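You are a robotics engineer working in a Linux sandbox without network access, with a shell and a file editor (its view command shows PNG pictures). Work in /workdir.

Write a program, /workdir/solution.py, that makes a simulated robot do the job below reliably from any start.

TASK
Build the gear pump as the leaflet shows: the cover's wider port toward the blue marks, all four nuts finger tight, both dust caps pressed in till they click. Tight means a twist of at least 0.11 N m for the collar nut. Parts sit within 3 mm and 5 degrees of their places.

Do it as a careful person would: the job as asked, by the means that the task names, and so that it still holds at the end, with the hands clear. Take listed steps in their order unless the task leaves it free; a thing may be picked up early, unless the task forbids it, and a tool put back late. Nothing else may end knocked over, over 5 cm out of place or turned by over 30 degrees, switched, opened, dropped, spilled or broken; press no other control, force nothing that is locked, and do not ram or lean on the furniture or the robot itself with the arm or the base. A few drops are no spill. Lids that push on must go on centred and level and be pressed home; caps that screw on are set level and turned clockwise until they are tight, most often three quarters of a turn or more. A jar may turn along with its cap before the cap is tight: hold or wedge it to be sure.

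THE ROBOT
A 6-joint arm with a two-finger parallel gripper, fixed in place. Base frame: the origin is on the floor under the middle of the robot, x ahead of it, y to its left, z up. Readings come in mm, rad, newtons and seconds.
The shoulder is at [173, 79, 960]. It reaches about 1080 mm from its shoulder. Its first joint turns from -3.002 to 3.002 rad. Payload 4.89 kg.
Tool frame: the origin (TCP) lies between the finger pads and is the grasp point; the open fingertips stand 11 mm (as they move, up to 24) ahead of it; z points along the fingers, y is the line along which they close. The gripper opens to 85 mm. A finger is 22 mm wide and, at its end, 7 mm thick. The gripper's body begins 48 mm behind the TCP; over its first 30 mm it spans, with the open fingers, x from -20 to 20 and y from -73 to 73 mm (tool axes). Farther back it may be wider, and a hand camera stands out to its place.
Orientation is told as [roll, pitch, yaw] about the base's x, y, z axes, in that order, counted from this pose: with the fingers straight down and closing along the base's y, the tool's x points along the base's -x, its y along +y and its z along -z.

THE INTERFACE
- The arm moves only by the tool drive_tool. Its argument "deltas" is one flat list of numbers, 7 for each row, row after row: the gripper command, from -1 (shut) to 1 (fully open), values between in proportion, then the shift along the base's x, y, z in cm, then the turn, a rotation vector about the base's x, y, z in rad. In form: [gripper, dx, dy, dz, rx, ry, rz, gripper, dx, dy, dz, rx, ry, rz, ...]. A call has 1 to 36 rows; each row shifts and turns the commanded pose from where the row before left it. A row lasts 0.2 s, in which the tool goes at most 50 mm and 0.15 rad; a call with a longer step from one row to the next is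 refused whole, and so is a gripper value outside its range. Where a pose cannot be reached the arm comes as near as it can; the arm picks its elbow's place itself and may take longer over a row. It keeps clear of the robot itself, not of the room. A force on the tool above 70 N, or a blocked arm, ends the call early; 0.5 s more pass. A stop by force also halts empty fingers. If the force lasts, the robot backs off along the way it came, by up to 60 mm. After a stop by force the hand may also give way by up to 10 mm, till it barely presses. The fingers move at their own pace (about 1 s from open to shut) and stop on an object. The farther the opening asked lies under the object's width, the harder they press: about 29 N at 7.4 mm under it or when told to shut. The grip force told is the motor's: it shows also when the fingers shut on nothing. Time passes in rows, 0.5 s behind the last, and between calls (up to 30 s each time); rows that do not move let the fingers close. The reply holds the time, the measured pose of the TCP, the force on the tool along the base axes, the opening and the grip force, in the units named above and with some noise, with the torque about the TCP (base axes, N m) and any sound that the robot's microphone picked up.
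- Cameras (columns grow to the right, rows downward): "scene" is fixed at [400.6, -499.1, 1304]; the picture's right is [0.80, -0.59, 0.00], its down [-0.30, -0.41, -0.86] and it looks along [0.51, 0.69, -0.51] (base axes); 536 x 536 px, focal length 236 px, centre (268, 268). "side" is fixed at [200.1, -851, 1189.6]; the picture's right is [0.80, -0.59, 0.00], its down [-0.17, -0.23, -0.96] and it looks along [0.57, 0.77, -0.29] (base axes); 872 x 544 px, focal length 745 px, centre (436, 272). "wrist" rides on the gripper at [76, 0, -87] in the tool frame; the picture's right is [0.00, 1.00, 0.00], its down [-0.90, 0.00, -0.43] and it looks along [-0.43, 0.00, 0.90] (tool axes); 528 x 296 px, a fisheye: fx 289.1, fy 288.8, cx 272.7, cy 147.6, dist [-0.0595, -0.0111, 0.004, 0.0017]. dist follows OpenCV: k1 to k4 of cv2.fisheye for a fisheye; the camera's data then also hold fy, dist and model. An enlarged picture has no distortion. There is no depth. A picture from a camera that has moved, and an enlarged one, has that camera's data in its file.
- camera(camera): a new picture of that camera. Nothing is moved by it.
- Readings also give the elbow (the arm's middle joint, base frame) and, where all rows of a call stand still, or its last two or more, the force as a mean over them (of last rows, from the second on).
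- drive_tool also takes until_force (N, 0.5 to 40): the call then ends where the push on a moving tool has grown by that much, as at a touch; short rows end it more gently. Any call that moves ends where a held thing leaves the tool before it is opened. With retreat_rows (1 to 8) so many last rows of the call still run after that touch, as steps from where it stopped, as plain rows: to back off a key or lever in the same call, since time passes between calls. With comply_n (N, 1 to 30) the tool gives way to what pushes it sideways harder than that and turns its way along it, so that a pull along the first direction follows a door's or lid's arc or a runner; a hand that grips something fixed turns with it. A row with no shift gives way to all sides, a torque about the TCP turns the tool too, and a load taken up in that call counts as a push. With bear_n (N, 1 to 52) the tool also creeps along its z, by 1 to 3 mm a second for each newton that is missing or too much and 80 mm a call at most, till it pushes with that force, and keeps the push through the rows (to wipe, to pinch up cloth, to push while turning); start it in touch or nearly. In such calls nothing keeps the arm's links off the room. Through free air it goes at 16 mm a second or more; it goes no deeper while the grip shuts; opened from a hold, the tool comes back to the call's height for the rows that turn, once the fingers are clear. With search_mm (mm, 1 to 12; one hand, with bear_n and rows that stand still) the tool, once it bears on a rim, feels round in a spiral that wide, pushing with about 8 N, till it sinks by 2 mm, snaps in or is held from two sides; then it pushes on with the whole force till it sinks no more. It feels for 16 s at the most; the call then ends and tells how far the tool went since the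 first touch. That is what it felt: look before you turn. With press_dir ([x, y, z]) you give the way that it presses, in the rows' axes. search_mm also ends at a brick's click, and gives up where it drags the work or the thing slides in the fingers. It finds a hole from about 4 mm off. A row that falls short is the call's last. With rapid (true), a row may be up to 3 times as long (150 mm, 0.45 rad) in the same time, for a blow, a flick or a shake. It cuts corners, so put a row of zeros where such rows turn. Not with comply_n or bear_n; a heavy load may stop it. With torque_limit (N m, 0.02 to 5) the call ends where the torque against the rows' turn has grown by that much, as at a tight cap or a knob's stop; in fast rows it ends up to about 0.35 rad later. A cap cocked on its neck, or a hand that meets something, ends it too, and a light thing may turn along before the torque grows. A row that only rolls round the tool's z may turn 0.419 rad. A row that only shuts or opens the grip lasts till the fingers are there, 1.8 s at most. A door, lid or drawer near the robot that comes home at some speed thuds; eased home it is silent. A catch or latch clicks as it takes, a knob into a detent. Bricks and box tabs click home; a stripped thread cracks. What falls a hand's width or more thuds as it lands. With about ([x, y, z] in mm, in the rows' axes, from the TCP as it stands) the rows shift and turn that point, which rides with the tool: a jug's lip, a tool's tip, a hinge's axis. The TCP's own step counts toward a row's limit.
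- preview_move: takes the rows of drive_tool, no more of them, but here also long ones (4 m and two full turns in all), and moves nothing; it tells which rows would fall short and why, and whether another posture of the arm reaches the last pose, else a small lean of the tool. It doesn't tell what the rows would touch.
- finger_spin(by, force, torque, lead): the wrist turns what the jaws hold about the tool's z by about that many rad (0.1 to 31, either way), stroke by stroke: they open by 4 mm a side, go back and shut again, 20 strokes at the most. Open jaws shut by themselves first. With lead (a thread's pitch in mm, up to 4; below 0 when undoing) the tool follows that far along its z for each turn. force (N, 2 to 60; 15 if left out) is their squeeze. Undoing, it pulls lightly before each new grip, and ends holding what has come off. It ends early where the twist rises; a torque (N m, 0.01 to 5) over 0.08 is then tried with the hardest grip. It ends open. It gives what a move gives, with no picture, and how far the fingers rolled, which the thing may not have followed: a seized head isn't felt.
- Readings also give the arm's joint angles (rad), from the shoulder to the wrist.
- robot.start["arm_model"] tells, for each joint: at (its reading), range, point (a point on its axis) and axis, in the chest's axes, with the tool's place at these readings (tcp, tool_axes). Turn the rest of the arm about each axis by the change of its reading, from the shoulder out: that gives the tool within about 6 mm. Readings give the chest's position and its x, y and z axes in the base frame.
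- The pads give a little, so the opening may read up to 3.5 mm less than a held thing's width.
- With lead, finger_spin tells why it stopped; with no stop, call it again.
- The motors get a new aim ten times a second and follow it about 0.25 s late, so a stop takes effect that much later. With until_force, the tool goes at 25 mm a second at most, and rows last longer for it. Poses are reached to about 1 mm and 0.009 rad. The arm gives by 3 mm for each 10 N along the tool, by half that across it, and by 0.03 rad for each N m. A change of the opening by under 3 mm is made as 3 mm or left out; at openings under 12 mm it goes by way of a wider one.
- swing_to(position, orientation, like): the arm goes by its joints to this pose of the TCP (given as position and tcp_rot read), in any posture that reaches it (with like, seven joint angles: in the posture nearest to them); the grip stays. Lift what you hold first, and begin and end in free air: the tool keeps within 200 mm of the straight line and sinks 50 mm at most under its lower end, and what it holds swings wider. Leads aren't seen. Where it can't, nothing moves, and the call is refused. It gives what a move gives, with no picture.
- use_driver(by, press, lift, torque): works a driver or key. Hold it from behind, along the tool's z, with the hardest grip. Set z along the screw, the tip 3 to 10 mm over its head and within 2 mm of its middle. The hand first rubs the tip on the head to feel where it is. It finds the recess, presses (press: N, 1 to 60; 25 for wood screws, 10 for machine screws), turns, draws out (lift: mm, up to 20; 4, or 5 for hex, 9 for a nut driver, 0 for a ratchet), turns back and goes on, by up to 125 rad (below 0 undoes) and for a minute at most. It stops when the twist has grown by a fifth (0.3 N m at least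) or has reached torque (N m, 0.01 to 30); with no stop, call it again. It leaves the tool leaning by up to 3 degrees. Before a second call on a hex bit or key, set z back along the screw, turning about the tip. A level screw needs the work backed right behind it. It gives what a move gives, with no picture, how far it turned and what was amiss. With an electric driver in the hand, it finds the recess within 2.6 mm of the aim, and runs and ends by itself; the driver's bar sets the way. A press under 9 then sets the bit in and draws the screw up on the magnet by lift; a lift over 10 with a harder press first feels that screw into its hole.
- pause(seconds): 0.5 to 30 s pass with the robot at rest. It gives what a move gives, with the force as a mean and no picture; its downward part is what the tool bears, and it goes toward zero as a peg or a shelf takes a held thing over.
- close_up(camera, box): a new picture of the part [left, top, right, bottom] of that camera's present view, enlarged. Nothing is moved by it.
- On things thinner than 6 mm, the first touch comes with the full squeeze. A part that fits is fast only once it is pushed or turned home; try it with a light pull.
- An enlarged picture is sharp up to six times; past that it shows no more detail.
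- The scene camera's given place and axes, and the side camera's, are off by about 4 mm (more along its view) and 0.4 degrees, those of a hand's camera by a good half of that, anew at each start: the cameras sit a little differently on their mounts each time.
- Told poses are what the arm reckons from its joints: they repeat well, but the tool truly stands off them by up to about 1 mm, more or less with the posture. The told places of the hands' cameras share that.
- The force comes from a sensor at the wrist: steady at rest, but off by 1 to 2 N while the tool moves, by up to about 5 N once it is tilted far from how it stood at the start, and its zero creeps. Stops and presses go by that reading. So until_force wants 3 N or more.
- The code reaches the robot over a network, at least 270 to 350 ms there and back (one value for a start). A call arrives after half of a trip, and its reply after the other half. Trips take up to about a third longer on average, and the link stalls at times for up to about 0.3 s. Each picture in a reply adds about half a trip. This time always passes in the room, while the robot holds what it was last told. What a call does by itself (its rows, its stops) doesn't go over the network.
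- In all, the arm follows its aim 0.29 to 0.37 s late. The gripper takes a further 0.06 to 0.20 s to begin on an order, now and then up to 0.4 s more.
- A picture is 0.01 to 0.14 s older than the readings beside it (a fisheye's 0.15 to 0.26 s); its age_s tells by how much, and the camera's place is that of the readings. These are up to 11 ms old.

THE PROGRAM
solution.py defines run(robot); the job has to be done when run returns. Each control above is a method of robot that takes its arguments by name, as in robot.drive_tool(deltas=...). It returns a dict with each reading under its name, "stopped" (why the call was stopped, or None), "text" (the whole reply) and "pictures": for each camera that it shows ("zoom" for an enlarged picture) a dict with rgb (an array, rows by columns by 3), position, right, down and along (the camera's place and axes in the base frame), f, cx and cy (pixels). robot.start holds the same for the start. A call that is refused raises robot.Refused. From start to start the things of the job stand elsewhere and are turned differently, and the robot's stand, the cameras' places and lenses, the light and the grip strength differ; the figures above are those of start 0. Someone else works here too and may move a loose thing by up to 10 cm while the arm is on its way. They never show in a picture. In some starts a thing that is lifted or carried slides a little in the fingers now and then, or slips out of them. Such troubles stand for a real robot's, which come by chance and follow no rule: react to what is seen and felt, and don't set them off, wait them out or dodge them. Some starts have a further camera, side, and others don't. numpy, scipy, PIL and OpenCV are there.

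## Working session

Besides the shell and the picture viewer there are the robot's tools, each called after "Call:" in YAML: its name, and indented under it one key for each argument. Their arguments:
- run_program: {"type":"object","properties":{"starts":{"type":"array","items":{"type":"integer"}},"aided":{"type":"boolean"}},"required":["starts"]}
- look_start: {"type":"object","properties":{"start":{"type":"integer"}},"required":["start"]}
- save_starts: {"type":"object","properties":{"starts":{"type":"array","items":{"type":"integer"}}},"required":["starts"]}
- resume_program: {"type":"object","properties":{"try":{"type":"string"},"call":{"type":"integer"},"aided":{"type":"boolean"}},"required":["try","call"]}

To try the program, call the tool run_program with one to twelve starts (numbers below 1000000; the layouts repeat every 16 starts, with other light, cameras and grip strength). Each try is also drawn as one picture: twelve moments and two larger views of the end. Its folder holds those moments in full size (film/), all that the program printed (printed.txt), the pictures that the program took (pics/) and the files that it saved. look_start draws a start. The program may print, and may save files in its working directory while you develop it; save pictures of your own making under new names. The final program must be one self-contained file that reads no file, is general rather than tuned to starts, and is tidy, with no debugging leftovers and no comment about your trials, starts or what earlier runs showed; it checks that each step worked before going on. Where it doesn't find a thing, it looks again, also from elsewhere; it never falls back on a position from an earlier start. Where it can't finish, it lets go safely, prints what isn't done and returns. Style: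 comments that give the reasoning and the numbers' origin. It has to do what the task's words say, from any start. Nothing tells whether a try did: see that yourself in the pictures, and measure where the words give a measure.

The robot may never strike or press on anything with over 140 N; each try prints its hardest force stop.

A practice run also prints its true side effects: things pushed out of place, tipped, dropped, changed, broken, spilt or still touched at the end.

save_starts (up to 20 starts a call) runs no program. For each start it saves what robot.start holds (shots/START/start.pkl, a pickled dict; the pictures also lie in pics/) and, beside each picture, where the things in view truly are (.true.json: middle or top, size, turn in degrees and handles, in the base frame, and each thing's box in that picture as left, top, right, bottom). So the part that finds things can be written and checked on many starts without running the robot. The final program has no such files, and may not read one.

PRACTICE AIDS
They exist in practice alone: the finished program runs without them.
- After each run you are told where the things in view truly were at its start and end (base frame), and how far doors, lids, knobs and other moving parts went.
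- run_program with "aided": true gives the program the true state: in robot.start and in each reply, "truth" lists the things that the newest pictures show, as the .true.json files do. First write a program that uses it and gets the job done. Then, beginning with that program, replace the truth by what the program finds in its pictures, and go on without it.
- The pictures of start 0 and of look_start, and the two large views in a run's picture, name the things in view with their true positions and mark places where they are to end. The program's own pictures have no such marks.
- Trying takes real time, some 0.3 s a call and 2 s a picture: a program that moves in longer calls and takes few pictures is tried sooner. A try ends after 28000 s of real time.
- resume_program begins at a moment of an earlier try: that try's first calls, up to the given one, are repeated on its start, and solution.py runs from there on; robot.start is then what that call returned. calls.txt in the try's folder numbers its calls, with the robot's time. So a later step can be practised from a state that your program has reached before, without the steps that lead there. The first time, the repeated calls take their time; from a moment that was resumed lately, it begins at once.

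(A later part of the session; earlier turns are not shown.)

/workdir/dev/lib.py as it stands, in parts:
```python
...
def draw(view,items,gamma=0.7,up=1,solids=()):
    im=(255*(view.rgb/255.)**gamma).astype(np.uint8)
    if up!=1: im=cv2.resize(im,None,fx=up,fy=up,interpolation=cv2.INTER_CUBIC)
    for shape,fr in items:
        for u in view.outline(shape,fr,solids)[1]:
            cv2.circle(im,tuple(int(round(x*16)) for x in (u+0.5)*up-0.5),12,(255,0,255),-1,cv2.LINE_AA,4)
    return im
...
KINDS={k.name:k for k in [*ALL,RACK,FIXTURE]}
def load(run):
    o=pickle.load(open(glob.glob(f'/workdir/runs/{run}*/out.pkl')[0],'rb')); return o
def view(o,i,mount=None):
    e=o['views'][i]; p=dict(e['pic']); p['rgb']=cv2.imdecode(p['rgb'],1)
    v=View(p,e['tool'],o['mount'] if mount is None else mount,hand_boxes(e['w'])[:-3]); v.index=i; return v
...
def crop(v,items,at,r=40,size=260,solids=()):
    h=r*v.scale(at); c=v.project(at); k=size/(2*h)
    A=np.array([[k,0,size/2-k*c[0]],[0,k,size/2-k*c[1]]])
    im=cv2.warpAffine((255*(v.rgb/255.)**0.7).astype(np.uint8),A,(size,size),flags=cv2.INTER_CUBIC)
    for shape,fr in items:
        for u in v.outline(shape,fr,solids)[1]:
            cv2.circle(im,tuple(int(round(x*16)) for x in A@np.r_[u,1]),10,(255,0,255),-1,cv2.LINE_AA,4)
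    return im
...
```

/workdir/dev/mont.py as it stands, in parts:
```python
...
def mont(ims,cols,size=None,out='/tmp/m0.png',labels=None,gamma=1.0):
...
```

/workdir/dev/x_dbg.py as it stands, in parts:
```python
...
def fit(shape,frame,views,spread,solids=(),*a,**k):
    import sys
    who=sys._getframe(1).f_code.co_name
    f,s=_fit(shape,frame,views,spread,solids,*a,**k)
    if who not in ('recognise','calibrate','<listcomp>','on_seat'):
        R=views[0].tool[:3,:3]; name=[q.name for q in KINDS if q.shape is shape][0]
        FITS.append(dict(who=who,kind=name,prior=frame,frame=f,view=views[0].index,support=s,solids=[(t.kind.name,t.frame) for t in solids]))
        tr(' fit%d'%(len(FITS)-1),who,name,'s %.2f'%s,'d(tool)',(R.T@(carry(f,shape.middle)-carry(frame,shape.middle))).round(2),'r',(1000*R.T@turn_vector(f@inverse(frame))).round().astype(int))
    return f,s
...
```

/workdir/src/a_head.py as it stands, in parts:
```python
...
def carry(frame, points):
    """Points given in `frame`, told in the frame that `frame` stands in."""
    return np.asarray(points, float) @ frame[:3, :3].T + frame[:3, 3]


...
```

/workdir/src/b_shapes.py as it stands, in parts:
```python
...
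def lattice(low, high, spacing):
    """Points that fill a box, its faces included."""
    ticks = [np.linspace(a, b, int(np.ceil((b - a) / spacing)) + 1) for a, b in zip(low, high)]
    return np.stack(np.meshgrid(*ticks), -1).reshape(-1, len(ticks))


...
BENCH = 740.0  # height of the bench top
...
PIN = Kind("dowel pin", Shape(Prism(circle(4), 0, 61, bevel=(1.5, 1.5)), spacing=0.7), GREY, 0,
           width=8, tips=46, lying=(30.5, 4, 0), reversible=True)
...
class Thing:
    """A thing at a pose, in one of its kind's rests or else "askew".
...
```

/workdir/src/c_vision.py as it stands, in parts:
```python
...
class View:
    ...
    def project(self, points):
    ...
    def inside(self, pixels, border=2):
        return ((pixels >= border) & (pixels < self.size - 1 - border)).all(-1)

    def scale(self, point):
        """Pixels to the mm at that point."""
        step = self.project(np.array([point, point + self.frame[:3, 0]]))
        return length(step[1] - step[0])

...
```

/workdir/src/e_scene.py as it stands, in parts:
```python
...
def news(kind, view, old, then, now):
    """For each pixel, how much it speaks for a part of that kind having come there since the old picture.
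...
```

```bash
cd /workdir && sed -i "s/('recognise','calibrate','<listcomp>','on_seat')/('recognise','calibrate','<listcomp>','on_seat','fitted')/" dev/x_dbg.py && cat > dev/tv.sh <<'E'
#!/bin/bash
# tv.sh RUN : short trace
grep -v '^  #' /workdir/runs/$1*/trace.txt | grep -v ' fitted ' | awk '/^SEEK/{s=1;print;next} /^SOUGHT/{s=0} !s{print}' | cut -c1-170
E
chmod +x dev/tv.sh; dev/tv.sh 020_start48 | head -90; cat dev/sf.py dev/sv.py
```

```text
SURVEY
SURVEYED missing ['drive gear']
STEP 0 dowel pin
 fit0 look dowel pin standing s 0.88 like 0.80 at [ 876.  -372.1  775.2] d [1.  1.6 0. ]
 plan dowel pin 0.1s ('cost 0.0 gap 5.0 w 8.0 z', [0.0, 0.0, -1.0], 'swivel 0.10 0.01', 'to', [830.0, -14.0, 772.0])
 fit1 reach_round dowel pin s 0.96 d(tool) [ 0.09 -0.09 -0.  ] r [0 0 0]
TROUBLE a move ended early: INJ
STEP 0 dowel pin
SEEK dowel pin [850.14 -73.04 917.39] 170
SOUGHT0 20s ('lying', [851.0, -87.0, 744.0], 'z', [-1.0, 0.08, 0.0], 0.56)
 fit118 look dowel pin lying s 0.00 like 0.80 at [851.  -86.8 744. ] d [0. 0. 0.]
TROUBLE the dowel pin is not where it was
STEP 0 dowel pin
SEEK dowel pin [851.03 -86.79 744.  ] 170
SOUGHT1 19s ('lying', [851.0, -90.0, 744.0], 'z', [1.0, 0.08, 0.0], 0.6)
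 fit235 look dowel pin lying s 0.00 like 0.80 at [850.9 -90.3 744. ] d [0. 0. 0.]
TROUBLE the dowel pin is not where it was
STEP 0 dowel pin
SEEK dowel pin [850.91 -90.3  744.  ] 170
SOUGHT2 20s ('lying', [851.0, -89.0, 744.0], 'z', [1.0, 0.08, 0.0], 0.67)
 fit352 look dowel pin lying s 0.00 like 0.80 at [850.7 -89.3 744. ] d [0. 0. 0.]
TROUBLE the dowel pin is not where it was
STEP 0 dowel pin
SEEK dowel pin [850.75 -89.31 744.  ] 170
SOUGHT3 22s ('lying', [851.0, -91.0, 744.0], 'z', [1.0, 0.08, 0.0], 0.64)
 fit469 look dowel pin lying s 0.00 like 0.80 at [850.9 -90.6 744. ] d [0. 0. 0.]
TROUBLE the dowel pin is not where it was
STEP 0 dowel pin
SEEK dowel pin [850.91 -90.61 744.  ] 170
SOUGHT4 20s ('lying', [851.0, -85.0, 744.0], 'z', [-1.0, 0.09, 0.0], 0.6)
 fit586 look dowel pin lying s 0.00 like 0.80 at [850.9 -85.1 744. ] d [0. 0. 0.]
TROUBLE the dowel pin is not where it was
STEP 0 dowel pin
SEEK dowel pin [850.86 -85.14 743.99] 170
SOUGHT5 22s ('lying', [851.0, -90.0, 744.0], 'z', [1.0, 0.08, 0.0], 0.67)
 fit703 look dowel pin lying s 0.00 like 0.80 at [850.7 -90.  744. ] d [0. 0. 0.]
TROUBLE the dowel pin is not where it was
STEP 0 dowel pin
SEEK dowel pin [850.68 -90.03 744.  ] 170
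SOUGHT6 21s ('lying', [851.0, -86.0, 744.0], 'z', [-1.0, 0.08, 0.0], 0.64)
 fit820 look dowel pin lying s 0.00 like 0.80 at [850.8 -85.7 744. ] d [0. 0. 0.]
TROUBLE the dowel pin is not where it was
STEP 0 dowel pin
SEEK dowel pin [850.81 -85.73 744.  ] 170
SOUGHT7 22s ('standing', [851.0, -83.0, 771.0], 'z', [0.0, 0.0, 1.0], 0.68)
 fit937 look dowel pin standing s 0.56 like 0.80 at [846.1 -80.1 770.5] d [-4.8  2.9  0. ]
 plan dowel pin 0.4s None
 plan dowel pin 2.9s None
 plan_any dowel pin 3.1s ('cost 1.2 gap 4.0 w 7.9 z', [0.0, 0.0, -1.0])
TROUBLE a move ended early: stopped in row 2: the held thing left the tool; the commanded pose is now the measured one
STEP 0 dowel pin
 fit938 look dowel pin standing s 0.62 like 0.80 at [842.3 -82.8 770.5] d [-3.7 -2.7  0. ]
 plan dowel pin 0.5s None
 plan dowel pin 3.0s None
 plan_any dowel pin 4.7s None
 plan_push dowel pin 0.0s None
 plan blue cap 0.2s ('cost 0.4 gap 5.0 w 19.4 z', [0.0, 0.0, -1.0], 'swivel -0.67 0.00', 'to', [680.0, -146.0, 740.0])
 fit939 reach_round blue cap s 0.95 d(tool) [1.09 0.83 0.03] r [0 0 0]
 fit940 check_held blue cap s 0.87 d(tool) [-0.23  0.07 -0.37] r [ 0 -7  0]
 fit941 look dowel pin standing s 0.89 like 0.80 at [831.8 -88.8 770.5] d [-10.6  -6.   -0. ]
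 plan dowel pin 0.5s None
 plan dowel pin 2.6s None
 plan_any dowel pin 4.2s None
 plan_push dowel pin 0.0s None
TROUBLE the hand finds no way to take the dowel pin
STEP 0 dowel pin
SEEK dowel pin [831.8  -88.79 770.5 ] 170
SOUGHT8 28s ('lying', [934.0, -105.0, 744.0], 'z', [-0.01, 1.0, 0.0], 0.54)
 fit1058 look dowel pin lying s 0.90 like 1.00 at [ 932.5 -104.3  744.1] d [-1.2  0.7  0. ]
 plan dowel pin 0.7s ('cost 4.7 gap 5.0 w 7.9 z', [0.0, -0.71, -0.7], 'swivel 1.65 -0.00', 'to', [768.0, -284.0, 740.0])
 fit1059 reach_round dowel pin s 0.78 d(tool) [-0.21  0.28 -0.23] r [ 12   0 -12]
 fit1060 check_held dowel pin s 0.94 d(tool) [0.05 0.22 0.31] r [ 0  3 -3]
 fit1061 look dowel pin standing s 0.54 like 0.32 at [ 767.7 -284.2  770.5] d [-0.2 -0.2 -0. ]
 plan dowel pin 0.2s ('cost 0.0 gap 5.0 w 8.0 z', [0.0, 0.0, -1.0], 'swivel 0.00 0.01', 'to', [830.0, -14.0, 772.0])
 fit1062 reach_round dowel pin s 0.95 d(tool) [-0.21  0.02 -0.  ] r [0 0 0]
 fit1063 check_held dowel pin s 0.96 d(tool) [0.05 0.06 0.34] r [2 2 0]
 fit1064 on_seat dowel pin s 0.95 d [-0.   0.   0.6] r [-2  1  0]
STEP 1 dowel pin
 fit1065 look dowel pin standing s 0.87 like 0.80 at [ 872.7 -414.2  775.4] d [0.9 1.5 0. ]
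 plan dowel pin 1.1s ('cost 0.9 gap 5.0 w 8.0 z', [0.06, 0.0, -1.0], 'swivel -0.12 0.11', 'to', [830.0, -86.0, 772.0])
 fit1066 reach_round dowel pin s 0.98 d(tool) [-0.01  0.2  -0.  ] r [0 0 0]
TROUBLE a move ended early: INJ
STEP 1 dowel pin
 fit1067 on_seat dowel pin s 0.36 d [ 0.1 -0.1  5.9] r [-6 -1  0]
SEEK dowel pin [829.68 -86.4  904.41] 170
SOUGHT9 23s ('askew', [946.0, -103.0, 741.0], 'z', [-0.42, 0.91, -0.02], 0.56)
 fit1184 look dowel pin s 0.59 d(tool) [-0.52  0.46  1.32] r [-36  24  -3]
 plan_any dowel pin 0.3s None
 plan_push dowel pin 0.0s None
 plan red cap 0.2s None
from lib import *
show_fits(sys.argv[1],[int(a) for a in sys.argv[2:]])
from lib import *
o=load(sys.argv[1]); idx=[int(a) for a in sys.argv[2:]] or range(len(o['views']))
mont([cv2.imdecode(o['views'][i]['pic']['rgb'],1) for i in idx],4,size=(330,330),gamma=0.7,labels=list(idx))
```

```bash
cd /workdir && cat dev/t22.py; cat dev/mont.py; for r in 020_start48 020_start51 020_start54 020_start56; do echo == $r; dev/tv.sh $r | grep -E '^(SOUGHT|SEEK)' | paste - - | cut -c1-170 | head -24; done
```

```text
from lib import *
def show(c,t):
    t0=time.time(); p,rest=c.plan_shift(t); print(t.kind.name,t.rest,'r %.0f'%length((t.middle-c.arm.foot)[:2]),'shift',p and (rest,p.grip.frame[:3,2]),'%.1fs'%(time.time()-t0))
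    t0=time.time(); p=c.plan_any(t); print('   any',p and (p.grip.width,p.gap,(t.frame@p.grip.frame)[:3,2],p.grip.cost),'%.1fs'%(time.time()-t0))
    t0=time.time(); p=c.plan_push(t); print('   push',p and (carry(p[0],Z*fingertip(0))-t.middle,p[0][:3,2],(p[1]-p[0])[:3,3]),'%.1fs'%(time.time()-t0))
for run,k in (('019_start32',8),('019_start38',1),('019_start34',0)):
    o=load(run); c=builder(o,o['states'][k])
    for t in c.loose:
        if length((t.middle-c.arm.foot)[:2])>925: show(c,t)
o=load('019_start38'); c=builder(o,o['states'][1]); c.loose=[t for t in c.loose if t.kind is not PIN]
memory=[(view(o,i),c.solids()) for i in range(18)]
place=np.array([894,-50,740.]); views=[];ev=[]
for i,(old,th) in enumerate(memory):
    if old.inside(old.project(place+lattice((-85,-85,0),(85,85,0),40))).sum()>3:
        views.append(view(o,76+i)); ev.append(news(PIN,views[-1],old,th,c.solids()))
t0=time.time()
places = place + np.array([170,170,0]) * RANDOM.uniform(-1, 1, (400, 1000, 3))
places[..., 2] += (DECK + STUD_TOP + 15) * RANDOM.random((400, 1000)) ** 2
fr=fill_news(PIN.shape,views,ev,places); print(len(views),time.time()-t0,[(carry(f,PIN.shape.middle).round(),f[:3,2].round(2)) for f in fr[:3]])
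vs=best_views(Thing(PIN,fr[0]),views,c.solids()); t=identify(PIN,fr,vs,c.solids()); print(time.time()-t0,t.rest,t.middle,t.frame[:3,2],t.edges)
c.loose.append(t); show(c,t)
mont([np.dstack([np.clip((e+0.4)*180,0,255).astype(np.uint8)]*3) for e in ev[:5]]+[crop(v,[(t.shape,t.frame)],t.middle,50,300) for v in vs],4,size=(300,300))
import cv2,numpy as np
def mont(ims,cols,size=None,out='/tmp/m0.png',labels=None,gamma=1.0):
    r=[]
    for i,im in enumerate(ims):
        im=np.ascontiguousarray(im)
        if im.ndim==2: im=np.dstack([im]*3)
        if gamma!=1: im=(255*(im/255.)**gamma).astype(np.uint8)
        if size: im=cv2.resize(im,size,interpolation=cv2.INTER_AREA)
        im=im.copy()
        if labels: cv2.putText(im,str(labels[i]),(3,14),0,0.45,(255,255,0),1)
        r.append(im)
    h=max(i.shape[0] for i in r); w=max(i.shape[1] for i in r)
    r=[np.pad(i,((0,h-i.shape[0]),(0,w-i.shape[1]),(0,0))) for i in r]
    while len(r)%cols: r.append(np.zeros_like(r[0]))
    cv2.imwrite(out,np.vstack([np.hstack(r[i:i+cols]) for i in range(0,len(r),cols)])[:,:,::-1])
== 020_start48
SEEK dowel pin [850.14 -73.04 917.39] 170	SOUGHT0 20s ('lying', [851.0, -87.0, 744.0], 'z', [-1.0, 0.08, 0.0], 0.56)
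SEEK dowel pin [851.03 -86.79 744.  ] 170	SOUGHT1 19s ('lying', [851.0, -90.0, 744.0], 'z', [1.0, 0.08, 0.0], 0.6)
SEEK dowel pin [850.91 -90.3  744.  ] 170	SOUGHT2 20s ('lying', [851.0, -89.0, 744.0], 'z', [1.0, 0.08, 0.0], 0.67)
SEEK dowel pin [850.75 -89.31 744.  ] 170	SOUGHT3 22s ('lying', [851.0, -91.0, 744.0], 'z', [1.0, 0.08, 0.0], 0.64)
SEEK dowel pin [850.91 -90.61 744.  ] 170	SOUGHT4 20s ('lying', [851.0, -85.0, 744.0], 'z', [-1.0, 0.09, 0.0], 0.6)
SEEK dowel pin [850.86 -85.14 743.99] 170	SOUGHT5 22s ('lying', [851.0, -90.0, 744.0], 'z', [1.0, 0.08, 0.0], 0.67)
SEEK dowel pin [850.68 -90.03 744.  ] 170	SOUGHT6 21s ('lying', [851.0, -86.0, 744.0], 'z', [-1.0, 0.08, 0.0], 0.64)
SEEK dowel pin [850.81 -85.73 744.  ] 170	SOUGHT7 22s ('standing', [851.0, -83.0, 771.0], 'z', [0.0, 0.0, 1.0], 0.68)
SEEK dowel pin [831.8  -88.79 770.5 ] 170	SOUGHT8 28s ('lying', [934.0, -105.0, 744.0], 'z', [-0.01, 1.0, 0.0], 0.54)
SEEK dowel pin [829.68 -86.4  904.41] 170	SOUGHT9 23s ('askew', [946.0, -103.0, 741.0], 'z', [-0.42, 0.91, -0.02], 0.56)
SEEK red cap [ 935.83 -113.51  748.68] 170	SOUGHT10 26s ('lying', [985.0, -65.0, 749.0], 'z', [-0.93, 0.34, -0.12], 0.67)
SEEK dowel pin [ 946.56 -100.32  739.53] 170	SOUGHT11 23s ('lying', [948.0, -100.0, 745.0], 'z', [-0.46, 0.89, 0.0], 0.49)
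SEEK dowel pin [829.96 -85.9  903.8 ] 170	SOUGHT12 23s ('lying', [808.0, -7.0, 744.0], 'z', [-0.96, -0.29, 0.0], 0.53)
SEEK dowel pin [808.36  -6.63 744.  ] 170	SOUGHT13 19s False
SEEK dowel pin [829.8  -49.93 800.87] 600	SOUGHT14 27s False
SEEK dowel pin [ 818.29 -242.96  744.03] 170	SOUGHT15 24s ('askew', [815.0, -243.0, 746.0], 'z', [0.04, -1.0, -0.03], 0.51)
SEEK dowel pin [ 815.72 -242.92  745.63] 170	SOUGHT16 18s ('askew', [810.0, -244.0, 741.0], 'z', [-0.04, 1.0, -0.02], 0.46)
SEEK dowel pin [ 761.47 -381.84  744.06] 170	SOUGHT17 19s ('lying', [757.0, -381.0, 744.0], 'z', [0.09, 1.0, 0.0], 0.61)
SEEK dowel pin [ 756.61 -381.14  744.01] 170	SOUGHT18 22s ('lying', [756.0, -382.0, 744.0], 'z', [0.09, 1.0, 0.0], 0.57)
SEEK dowel pin [ 756.23 -381.84  743.73] 170	SOUGHT19 15s ('lying', [756.0, -381.0, 744.0], 'z', [0.09, 1.0, 0.0], 0.69)
SEEK dowel pin [ 755.92 -381.35  743.81] 170	SOUGHT20 18s ('askew', [756.0, -382.0, 745.0], 'z', [-0.09, -1.0, -0.0], 0.6)
SEEK dowel pin [ 754.88 -382.28  747.73] 170	SOUGHT21 15s ('lying', [750.0, -380.0, 744.0], 'z', [0.1, 1.0, 0.0], 0.58)
== 020_start51
SEEK dowel pin [549.85 365.16 906.04] 170	SOUGHT0 26s ('askew', [650.0, 315.0, 749.0], 'z', [-0.29, -0.96, -0.0], 0.67)
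SEEK dowel pin [649.64 315.22 748.97] 170	SOUGHT1 23s ('askew', [651.0, 316.0, 746.0], 'z', [-0.29, -0.96, -0.01], 0.67)
SEEK dowel pin [651.1  315.61 746.32] 170	SOUGHT2 26s ('askew', [651.0, 316.0, 748.0], 'z', [-0.29, -0.96, 0.01], 0.63)
SEEK dowel pin [650.62 315.65 748.02] 170	SOUGHT3 26s ('askew', [649.0, 313.0, 748.0], 'z', [-0.3, -0.96, 0.01], 0.65)
SEEK dowel pin [649.35 313.08 748.07] 170	SOUGHT4 27s ('askew', [651.0, 315.0, 747.0], 'z', [-0.28, -0.96, -0.03], 0.64)
SEEK dowel pin [650.9  315.22 746.75] 170	SOUGHT5 22s ('askew', [650.0, 313.0, 748.0], 'z', [0.29, 0.96, -0.0], 0.64)
SEEK dowel pin [649.55 313.32 748.  ] 170	SOUGHT6 27s ('askew', [650.0, 315.0, 749.0], 'z', [0.29, 0.96, -0.01], 0.68)
SEEK dowel pin [649.72 314.52 748.57] 170	SOUGHT7 28s ('askew', [650.0, 315.0, 749.0], 'z', [-0.29, -0.96, -0.0], 0.7)
SEEK dowel pin [650.02 315.49 748.75] 170	SOUGHT8 28s ('lying', [656.0, 315.0, 744.0], 'z', [-0.3, -0.95, 0.0], 0.52)
SEEK drive gear [357.71 432.49 824.44] 170	SOUGHT9 40s ('lying', [483.0, 394.0, 754.0], 'z', [0.75, 0.66, 0.0], 0.48)
SEEK drive gear [480.43 403.33 754.4 ] 170	SOUGHT10 33s ('lying', [486.0, 393.0, 754.0], 'z', [-0.64, 0.77, 0.0], 0.57)
SEEK drive gear [486.29 392.54 754.39] 170	SOUGHT11 33s False
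SEEK drive gear [517.01 374.95 802.31] 600	SOUGHT12 43s ('lying', [487.0, 393.0, 754.0], 'z', [-0.6, 0.8, 0.0], 0.61)
SEEK drive gear [486.97 393.07 754.39] 170	SOUGHT13 38s ('lying', [490.0, 385.0, 754.0], 'z', [-0.75, 0.67, 0.0], 0.67)
SEEK thin housing [346.34 458.7  785.66] 170	SOUGHT14 28s ('standing', [367.0, 465.0, 745.0], 'z', [0.0, 0.0, 1.0], 0.89)
SEEK drive gear [491.61 385.82 754.39] 170	SOUGHT15 39s ('lying', [482.0, 397.0, 754.0], 'z', [-0.69, -0.72, 0.0], 0.58)
SEEK drive gear [517.01 374.95 802.31] 600	SEEK drive gear [517.01 374.95 802.31] 600
SEEK drive gear [517.01 374.95 802.31] 600	SEEK drive gear [517.01 374.95 802.31] 600
== 020_start54
SEEK drive gear [872.87  -5.83 926.18] 170	SOUGHT0 43s ('lying', [810.0, -67.0, 754.0], 'z', [-0.95, 0.3, 0.0], 0.48)
SEEK centre plate [877.76  66.18 885.06] 170	SOUGHT1 25s False
SEEK centre plate [879.95  49.88 801.04] 600	SOUGHT2 34s False
SEEK centre plate [878.25 139.34 891.94] 170	SOUGHT3 29s False
SEEK centre plate [879.95  49.88 801.04] 600	SOUGHT4 31s False
SEEK centre plate [879.95  49.88 801.04] 600	SOUGHT5 25s False
SEEK centre plate [833.41 154.51 745.03] 170	SOUGHT6 27s False
SEEK centre plate [879.95  49.88 801.04] 600	SOUGHT7 23s False
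SEEK centre plate [879.95  49.88 801.04] 600	SOUGHT8 28s False
SEEK centre plate [833.45 154.19 745.  ] 170	SOUGHT9 23s False
SEEK centre plate [879.95  49.88 801.04] 600	SOUGHT10 35s False
SEEK centre plate [879.95  49.88 801.04] 600	SOUGHT11 24s False
SEEK centre plate [833.06 153.36 745.01] 170	SOUGHT12 28s False
SEEK centre plate [879.95  49.88 801.04] 600	SOUGHT13 26s False
SEEK centre plate [879.95  49.88 801.04] 600	SOUGHT14 30s False
SEEK centre plate [836.6  154.91 745.  ] 170	SOUGHT15 31s False
SEEK centre plate [879.95  49.88 801.04] 600	SOUGHT16 30s False
SEEK centre plate [879.95  49.88 801.04] 600	SOUGHT17 28s False
== 020_start56
SEEK dowel pin [787.08 -96.39 860.93] 170	SOUGHT0 25s ('askew', [796.0, -92.0, 744.0], 'z', [-0.33, 0.94, -0.0], 0.55)
SEEK dowel pin [795.02 -92.07 746.75] 170	SOUGHT1 27s ('lying', [776.0, -98.0, 744.0], 'z', [-0.0, -1.0, 0.0], 0.82)
SEEK dowel pin [776.28 -99.38 743.99] 170	SOUGHT2 31s ('askew', [789.0, -94.0, 744.0], 'z', [-0.33, 0.94, 0.02], 0.63)
SEEK dowel pin [789.14 -93.59 746.69] 170	SOUGHT3 29s ('askew', [793.0, -90.0, 742.0], 'z', [-0.33, 0.94, -0.04], 0.54)
SEEK dowel pin [793.21 -89.98 741.42] 170	SOUGHT4 28s ('lying', [776.0, -97.0, 744.0], 'z', [-0.0, -1.0, 0.0], 0.83)
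SEEK dowel pin [775.98 -97.32 744.03] 170	SOUGHT5 25s ('lying', [776.0, -98.0, 744.0], 'z', [-0.0, -1.0, 0.0], 0.83)
SEEK dowel pin [771.74 -94.87 743.96] 170	SOUGHT6 24s ('lying', [776.0, -95.0, 744.0], 'z', [0.0, 1.0, 0.0], 0.83)
SEEK dowel pin [772.92 -94.92 744.04] 170	SOUGHT7 29s ('lying', [776.0, -98.0, 744.0], 'z', [0.0, 1.0, 0.0], 0.82)
SEEK dowel pin [776.01 -97.71 744.05] 170	SOUGHT8 26s ('lying', [776.0, -97.0, 744.0], 'z', [0.0, 1.0, 0.0], 0.81)
SEEK dowel pin [770.9  -93.67 744.03] 170	SOUGHT9 24s ('lying', [776.0, -100.0, 744.0], 'z', [0.0, 1.0, 0.0], 0.81)
```

```bash
cd /workdir && cat > dev/ss.py <<'E'
from lib import *
def seek_data(o,k):
    s=o['seeks'][k]; T={}
    def th(e):
        if e[0] not in T: T[e[0]]=Thing(KINDS[e[1]],e[2])
        return T[e[0]]
    now=[th(e) for e in s['now']]; place=np.r_[s['place'][:2],BENCH]; span=np.array([s['reach'],s['reach'],0]); out=[]; i=s['first']
    for idx,ts in s['memory']:
        old=view(o,idx)
        if old.inside(old.project(place+lattice(-span/2,span/2,40))).sum()>3:
            out.append((view(o,i),old,[th(e) for e in ts])); i+=1
    return s,now,out
if __name__=='__main__':
    o=load(sys.argv[1]); s,now,out=seek_data(o,int(sys.argv[2])); kind=KINDS[s['kind']]; ims=[]
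    sel=[int(a) for a in sys.argv[3:]] or range(min(len(out),6))
    print(len(out),[(v.rgb.shape,round(v.scale(np.r_[s['place'][:2],BENCH]),2)) for v,_,_ in out])
    for k in sel:
        v,old,then=out[k]; e=news(kind,v,old,then,now)
        ims+=[(255*(v.rgb/255.)**0.7).astype(np.uint8),np.dstack([np.clip((e+0.4)*180,0,255).astype(np.uint8)]*3)]
    mont(ims,4,size=(380,380))
E
python3 dev/ss.py 020_start48 0
```

```text
16 [((528, 528, 3), np.float64(0.93)), ((528, 528, 3), np.float64(1.13)), ((528, 528, 3), np.float64(1.08)), ((528, 528, 3), np.float64(1.08)), ((528, 528, 3), np.float64(1.18)), ((528, 528, 3), np.float64(1.45)), ((528, 528, 3), np.float64(1.31)), ((528, 528, 3), np.float64(1.32)), ((528, 528, 3), np.float64(1.36)), ((528, 528, 3), np.float64(1.71)), ((528, 528, 3), np.float64(1.74)), ((528, 528, 3), np.float64(1.68)), ((528, 528, 3), np.float64(1.72)), ((528, 528, 3), np.float64(1.8)), ((528, 528, 3), np.float64(1.77)), ((528, 528, 3), np.float64(1.82))]
```

View /tmp/m0.png

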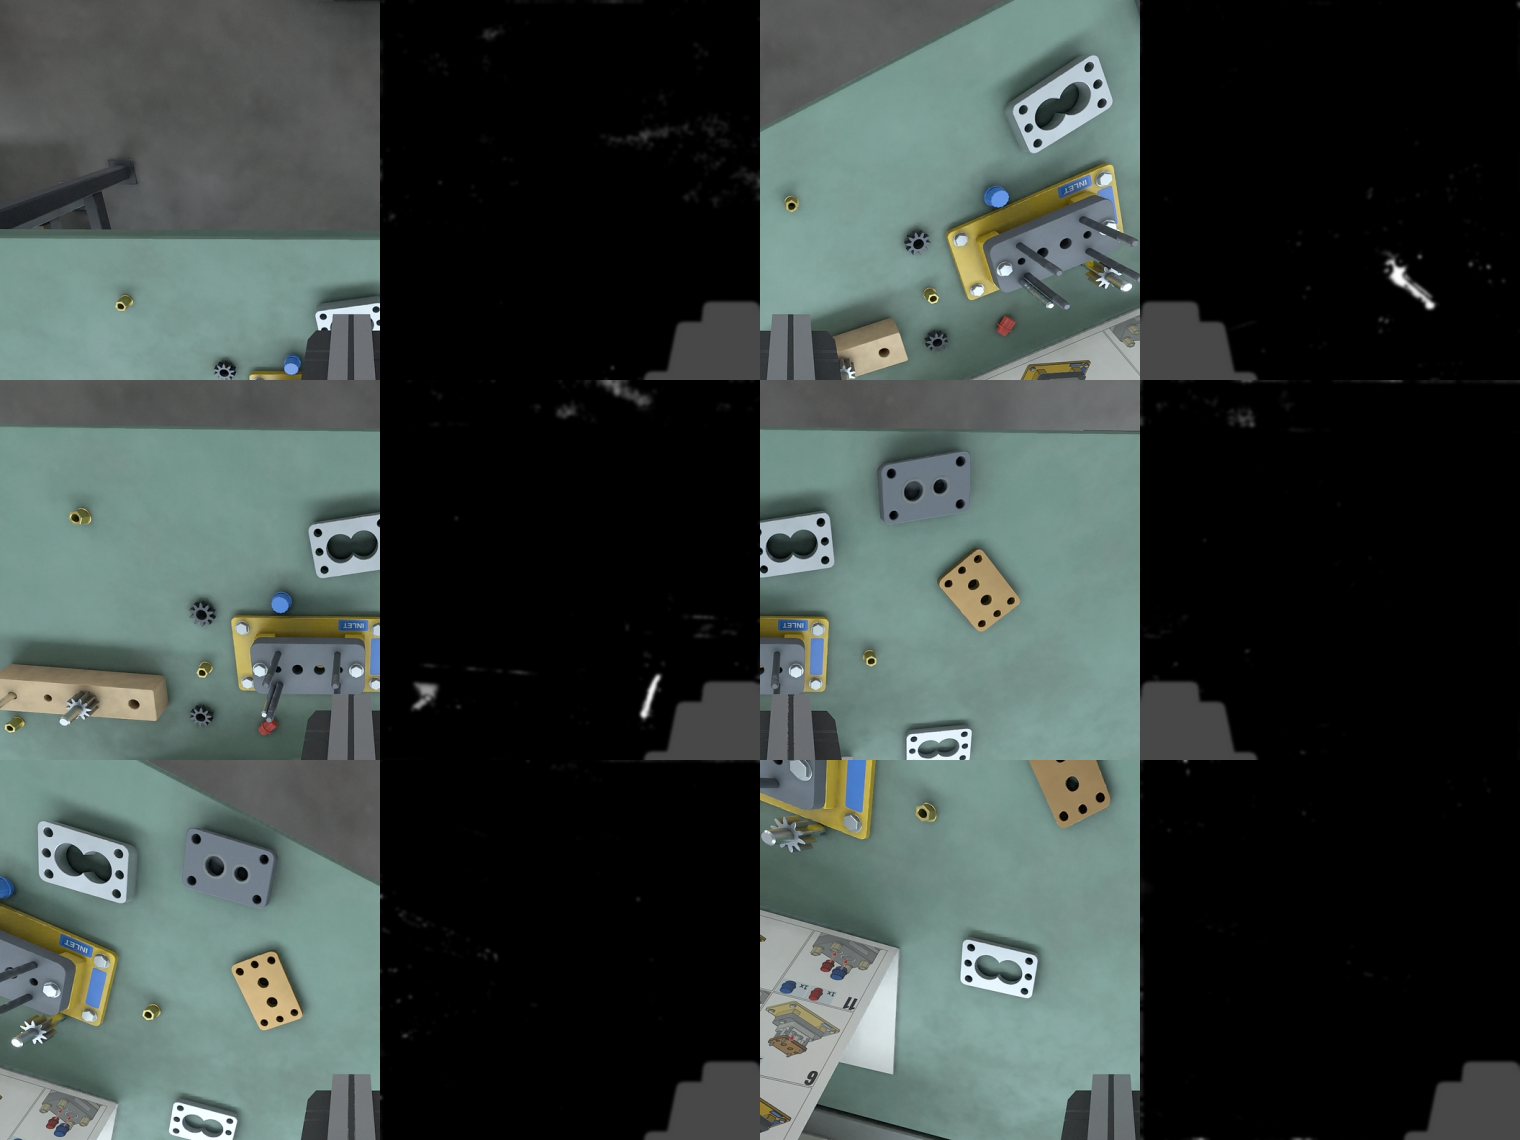

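```bash
cd /workdir && python3 dev/ss.py 020_start54 1 2 3 4 5 8 9 && cp /tmp/m0.png /tmp/m1.png; dev/tv.sh 020_start51 | head -24;  dev/tv.sh 020_start48 | tail -42 | head -36
```

```text
16 [((528, 528, 3), np.float64(1.1)), ((528, 528, 3), np.float64(1.06)), ((528, 528, 3), np.float64(1.06)), ((528, 528, 3), np.float64(1.17)), ((528, 528, 3), np.float64(1.41)), ((528, 528, 3), np.float64(1.27)), ((528, 528, 3), np.float64(1.28)), ((528, 528, 3), np.float64(1.31)), ((528, 528, 3), np.float64(1.82)), ((528, 528, 3), np.float64(1.88)), ((528, 528, 3), np.float64(1.79)), ((528, 528, 3), np.float64(1.79)), ((528, 528, 3), np.float64(1.75)), ((528, 528, 3), np.float64(2.25)), ((528, 528, 3), np.float64(2.13)), ((528, 528, 3), np.float64(2.16))]
SURVEY
SURVEYED missing []
STEP 0 dowel pin
 fit0 look dowel pin standing s 0.85 like 0.80 at [762.2 116.7 775.5] d [-0.8 -0.3  0. ]
 plan dowel pin 0.1s ('cost 0.0 gap 5.0 w 8.0 z', [0.0, 0.0, -1.0], 'swivel 0.02 0.04', 'to', [491.0, 400.0, 773.0])
 fit1 reach_round dowel pin s 0.95 d(tool) [-0.   -0.29 -0.01] r [0 0 0]
TROUBLE a move ended early: INJ
STEP 0 dowel pin
SEEK dowel pin [549.85 365.16 906.04] 170
SOUGHT0 26s ('askew', [650.0, 315.0, 749.0], 'z', [-0.29, -0.96, -0.0], 0.67)
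 fit118 look dowel pin s 0.34 d(tool) [-0.06 -1.4  -1.43] r [18 14  4]
TROUBLE the dowel pin is not where it was
STEP 0 dowel pin
SEEK dowel pin [649.64 315.22 748.97] 170
SOUGHT1 23s ('askew', [651.0, 316.0, 746.0], 'z', [-0.29, -0.96, -0.01], 0.67)
 fit235 look dowel pin s 0.49 d(tool) [-1.32 -0.7   1.7 ] r [-6 -9 -8]
TROUBLE the dowel pin is not where it was
STEP 0 dowel pin
SEEK dowel pin [651.1  315.61 746.32] 170
SOUGHT2 26s ('askew', [651.0, 316.0, 748.0], 'z', [-0.29, -0.96, 0.01], 0.63)
 fit352 look dowel pin s 0.39 d(tool) [-0.72 -0.5  -0.22] r [ 5  7 -3]
TROUBLE the dowel pin is not where it was
STEP 0 dowel pin
SEEK dowel pin [650.62 315.65 748.02] 170
SURVEY
SURVEYED missing []
 fit1778 look dowel pin lying s 0.00 like 0.00 at [ 811.4 -241.5  744. ] d [-6.9  1.4 -0. ]
TROUBLE the dowel pin is not where it was
STEP 1 dowel pin
SEEK dowel pin [ 818.29 -242.96  744.03] 170
SOUGHT15 24s ('askew', [815.0, -243.0, 746.0], 'z', [0.04, -1.0, -0.03], 0.51)
 fit1895 look dowel pin s 0.80 d(tool) [-0.75  0.54  0.31] r [ 31 -25   9]
 plan_any dowel pin 3.0s ('cost 0.0 gap 4.0 w 7.9 z', [-0.0, 0.0, -1.0])
 fit1896 reach_round dowel pin s 0.58 d(tool) [ 0.58 -0.45  0.01] r [  0   0 -12]
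TROUBLE the fingers closed to 0.0 mm, not on the dowel pin
STEP 1 dowel pin
SEEK dowel pin [ 815.72 -242.92  745.63] 170
SOUGHT16 18s ('askew', [810.0, -244.0, 741.0], 'z', [-0.04, 1.0, -0.02], 0.46)
 fit2013 look dowel pin s 0.70 d(tool) [ 0.81  0.52 -1.65] r [-58  23 -53]
 plan_any dowel pin 2.7s ('cost 0.1 gap 4.0 w 8.0 z', [0.0, 0.0, -1.0])
 fit2014 reach_round dowel pin s 0.45 d(tool) [0.13 0.08 0.01] r [  0   0 -16]
SEEK dowel pin [ 761.47 -381.84  744.06] 170
SOUGHT17 19s ('lying', [757.0, -381.0, 744.0], 'z', [0.09, 1.0, 0.0], 0.61)
 fit2131 look dowel pin lying s 0.00 like 0.00 at [ 755.9 -381.2  744. ] d [-0.8 -0.   0. ]
TROUBLE the dowel pin is not where it was
STEP 1 dowel pin
SEEK dowel pin [ 756.61 -381.14  744.01] 170
SOUGHT18 22s ('lying', [756.0, -382.0, 744.0], 'z', [0.09, 1.0, 0.0], 0.57)
 fit2248 look dowel pin lying s 0.00 like 0.00 at [ 756.  -381.5  743.7] d [-0.3  0.4 -0. ]
TROUBLE the dowel pin is not where it was
STEP 1 dowel pin
SEEK dowel pin [ 756.23 -381.84  743.73] 170
SOUGHT19 15s ('lying', [756.0, -381.0, 744.0], 'z', [0.09, 1.0, 0.0], 0.69)
 fit2365 look dowel pin lying s 0.00 like 0.00 at [ 756.2 -380.7  743.8] d [0.3 0.7 0. ]
TROUBLE the dowel pin is not where it was
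STEP 1 dowel pin
SEEK dowel pin [ 755.92 -381.35  743.81] 170
SOUGHT20 18s ('askew', [756.0, -382.0, 745.0], 'z', [-0.09, -1.0, -0.0], 0.6)
 fit2482 look dowel pin s 0.75 d(tool) [ 0.7  -1.13 -2.51] r [ 0  2 -1]
 plan_any dowel pin 2.6s ('cost 0.0 gap 4.0 w 8.0 z', [-0.0, 0.0, -1.0])
```

View /tmp/m1.png

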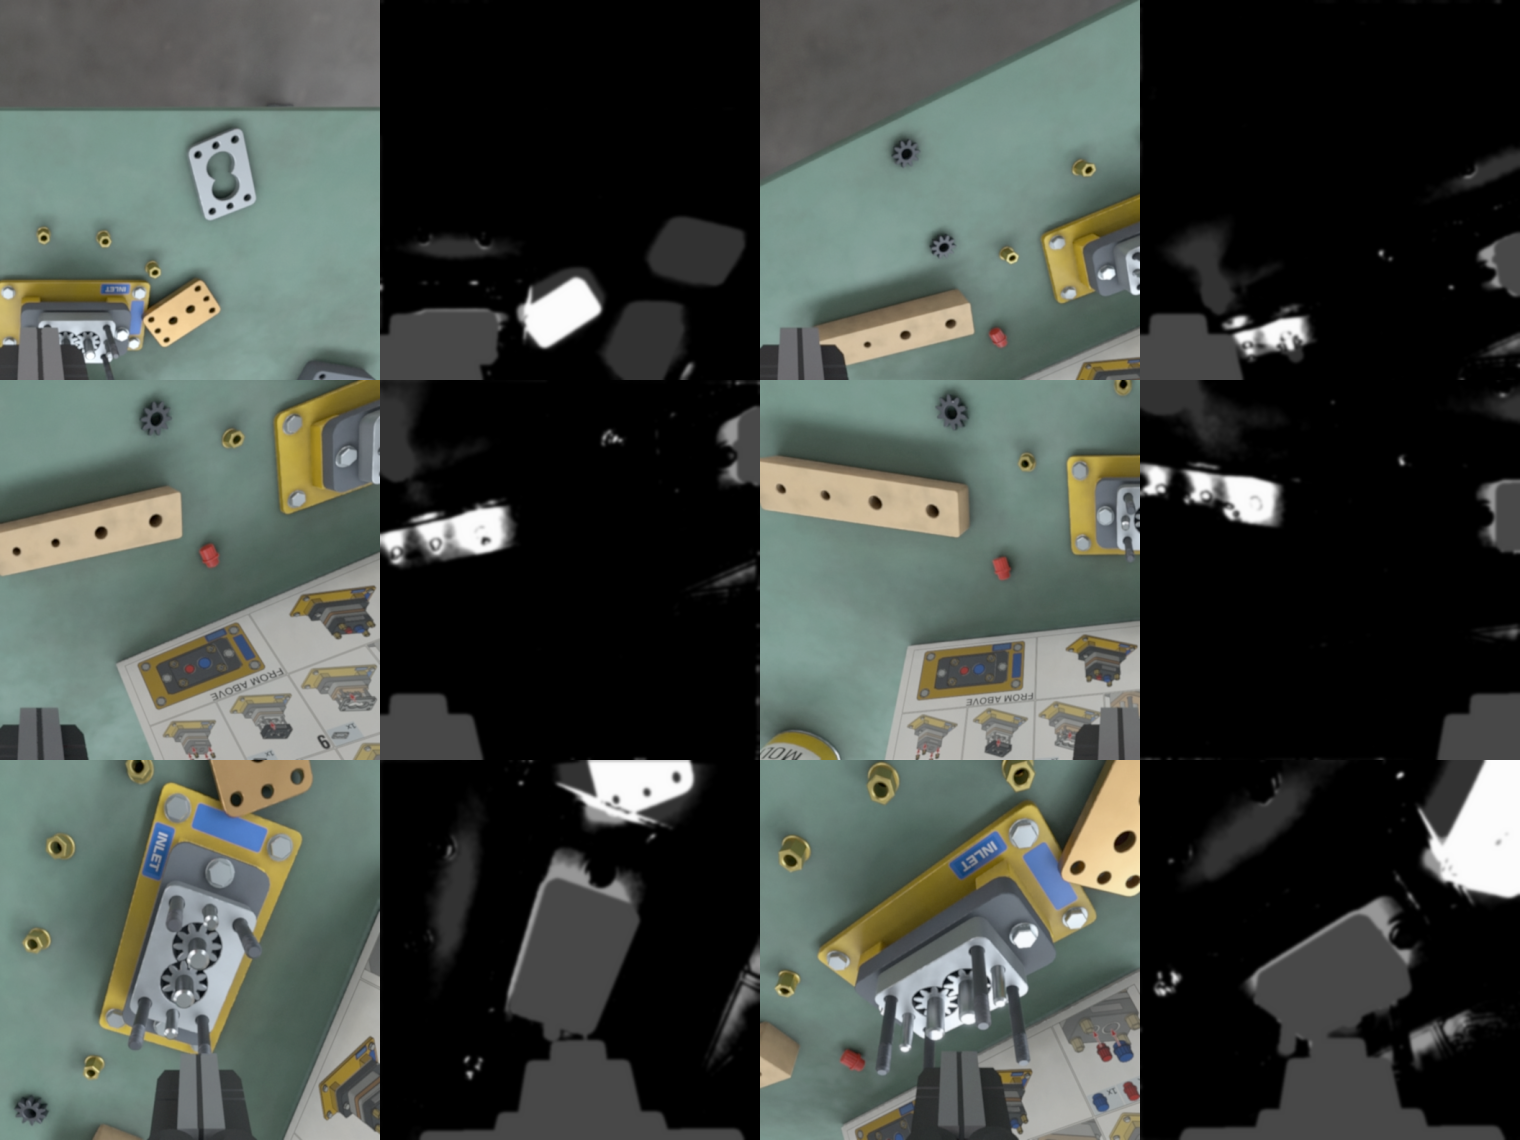

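```bash
cd /workdir && cat > dev/t23.py <<'E'
from lib import *
ims=[];lab=[]
for run,idx in (('020_start51',(118,235)),('020_start48',(1058,1778,1895,2131)),('020_start56',(118,))):
    o=load(run)
    for i in idx:
        f=o['fits'][i]; v=view(o,f['view'],o['views'][f['view']]['mount']); k=KINDS[f['kind']]; fr=f['frame']
        ims.append(crop(v,[],carry(fr,k.shape.middle),42,380)); lab.append('%s %d %.2f'%(run[-2:],i,f['support']))
mont(ims,4,labels=lab)
E
python3 dev/t23.py
```

```text
(no output)
```

View /tmp/m0.png

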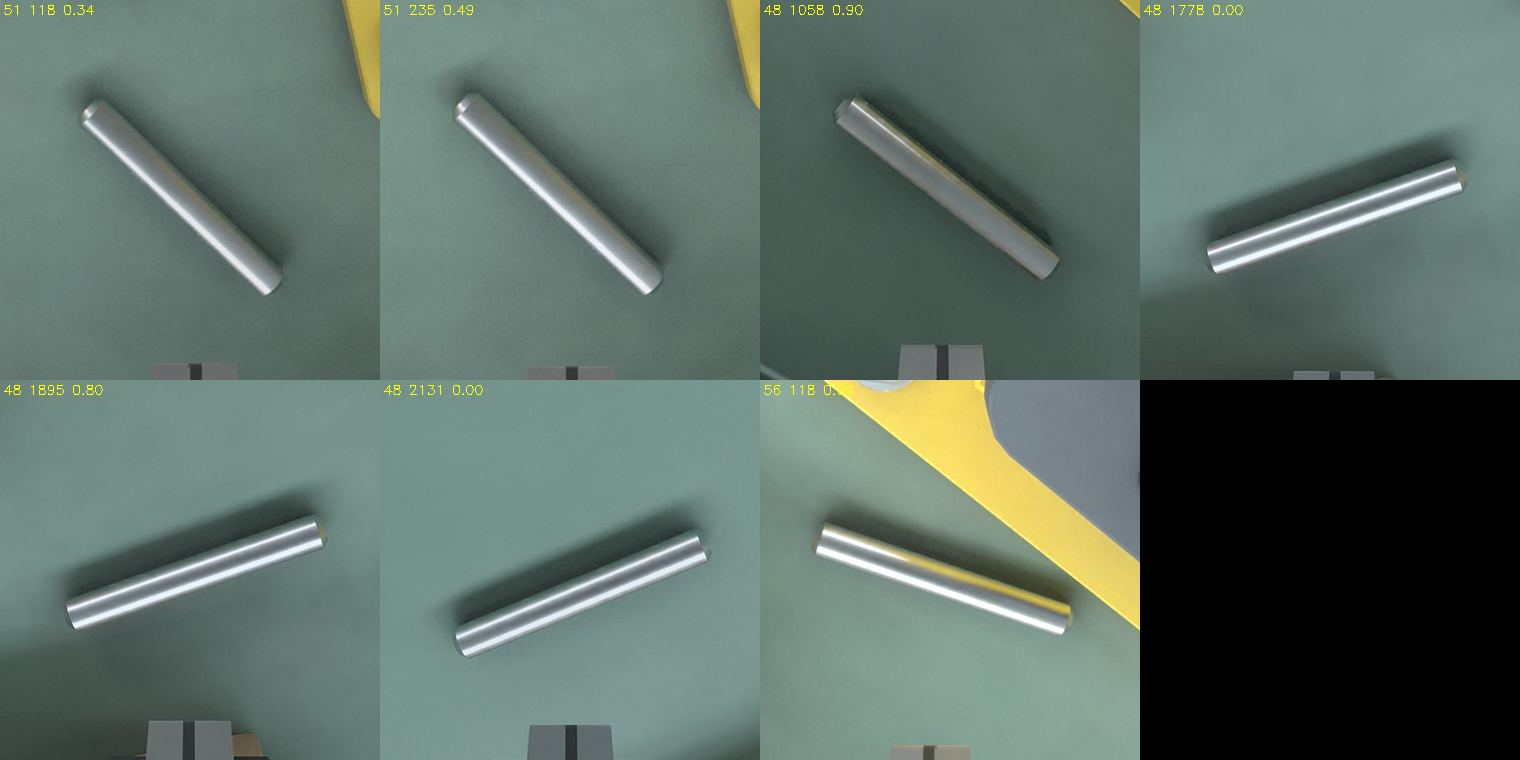

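```bash
cd /workdir && cat > dev/t24.py <<'E'
from lib import *
ims=[];lab=[]
pal=np.array([[0,0,0],[0,120,0],[200,200,200],[230,160,0],[255,0,0],[0,0,255]],np.uint8)
for run,idx in (('020_start51',(118,)),('020_start48',(1058,1778,2131))):
    o=load(run)
    for i in idx:
        f=o['fits'][i]; v=view(o,f['view'],o['views'][f['view']]['mount'])
        soft=np.log(cv2.GaussianBlur(v.rgb.astype(np.float32),(0,0),1)+6); hue=soft[...,::2]-soft[...,1:2]
        print(np.median(hue,axis=(0,1)),np.median(v.rgb,axis=(0,1)),((hue[..., 0] < -0.14) & (hue[..., 1] < 0.03) & (hue[..., 1] > hue[..., 0])).mean())
        ims+=[draw(v,[(PIN.shape,f['frame'])]),pal[v.colours]]
mont(ims,4,size=(380,380))
E
python3 dev/t24.py
```

```text
[-0.26 -0.09] [70. 91. 81.] 0.8519893537649219
[-0.3 -0.1] [49. 68. 59.] 0.847609618916437
[-0.28 -0.07] [74. 98. 92.] 0.8847853535353535
[-0.31 -0.07] [ 84. 118. 109.] 0.9410152662993572
```

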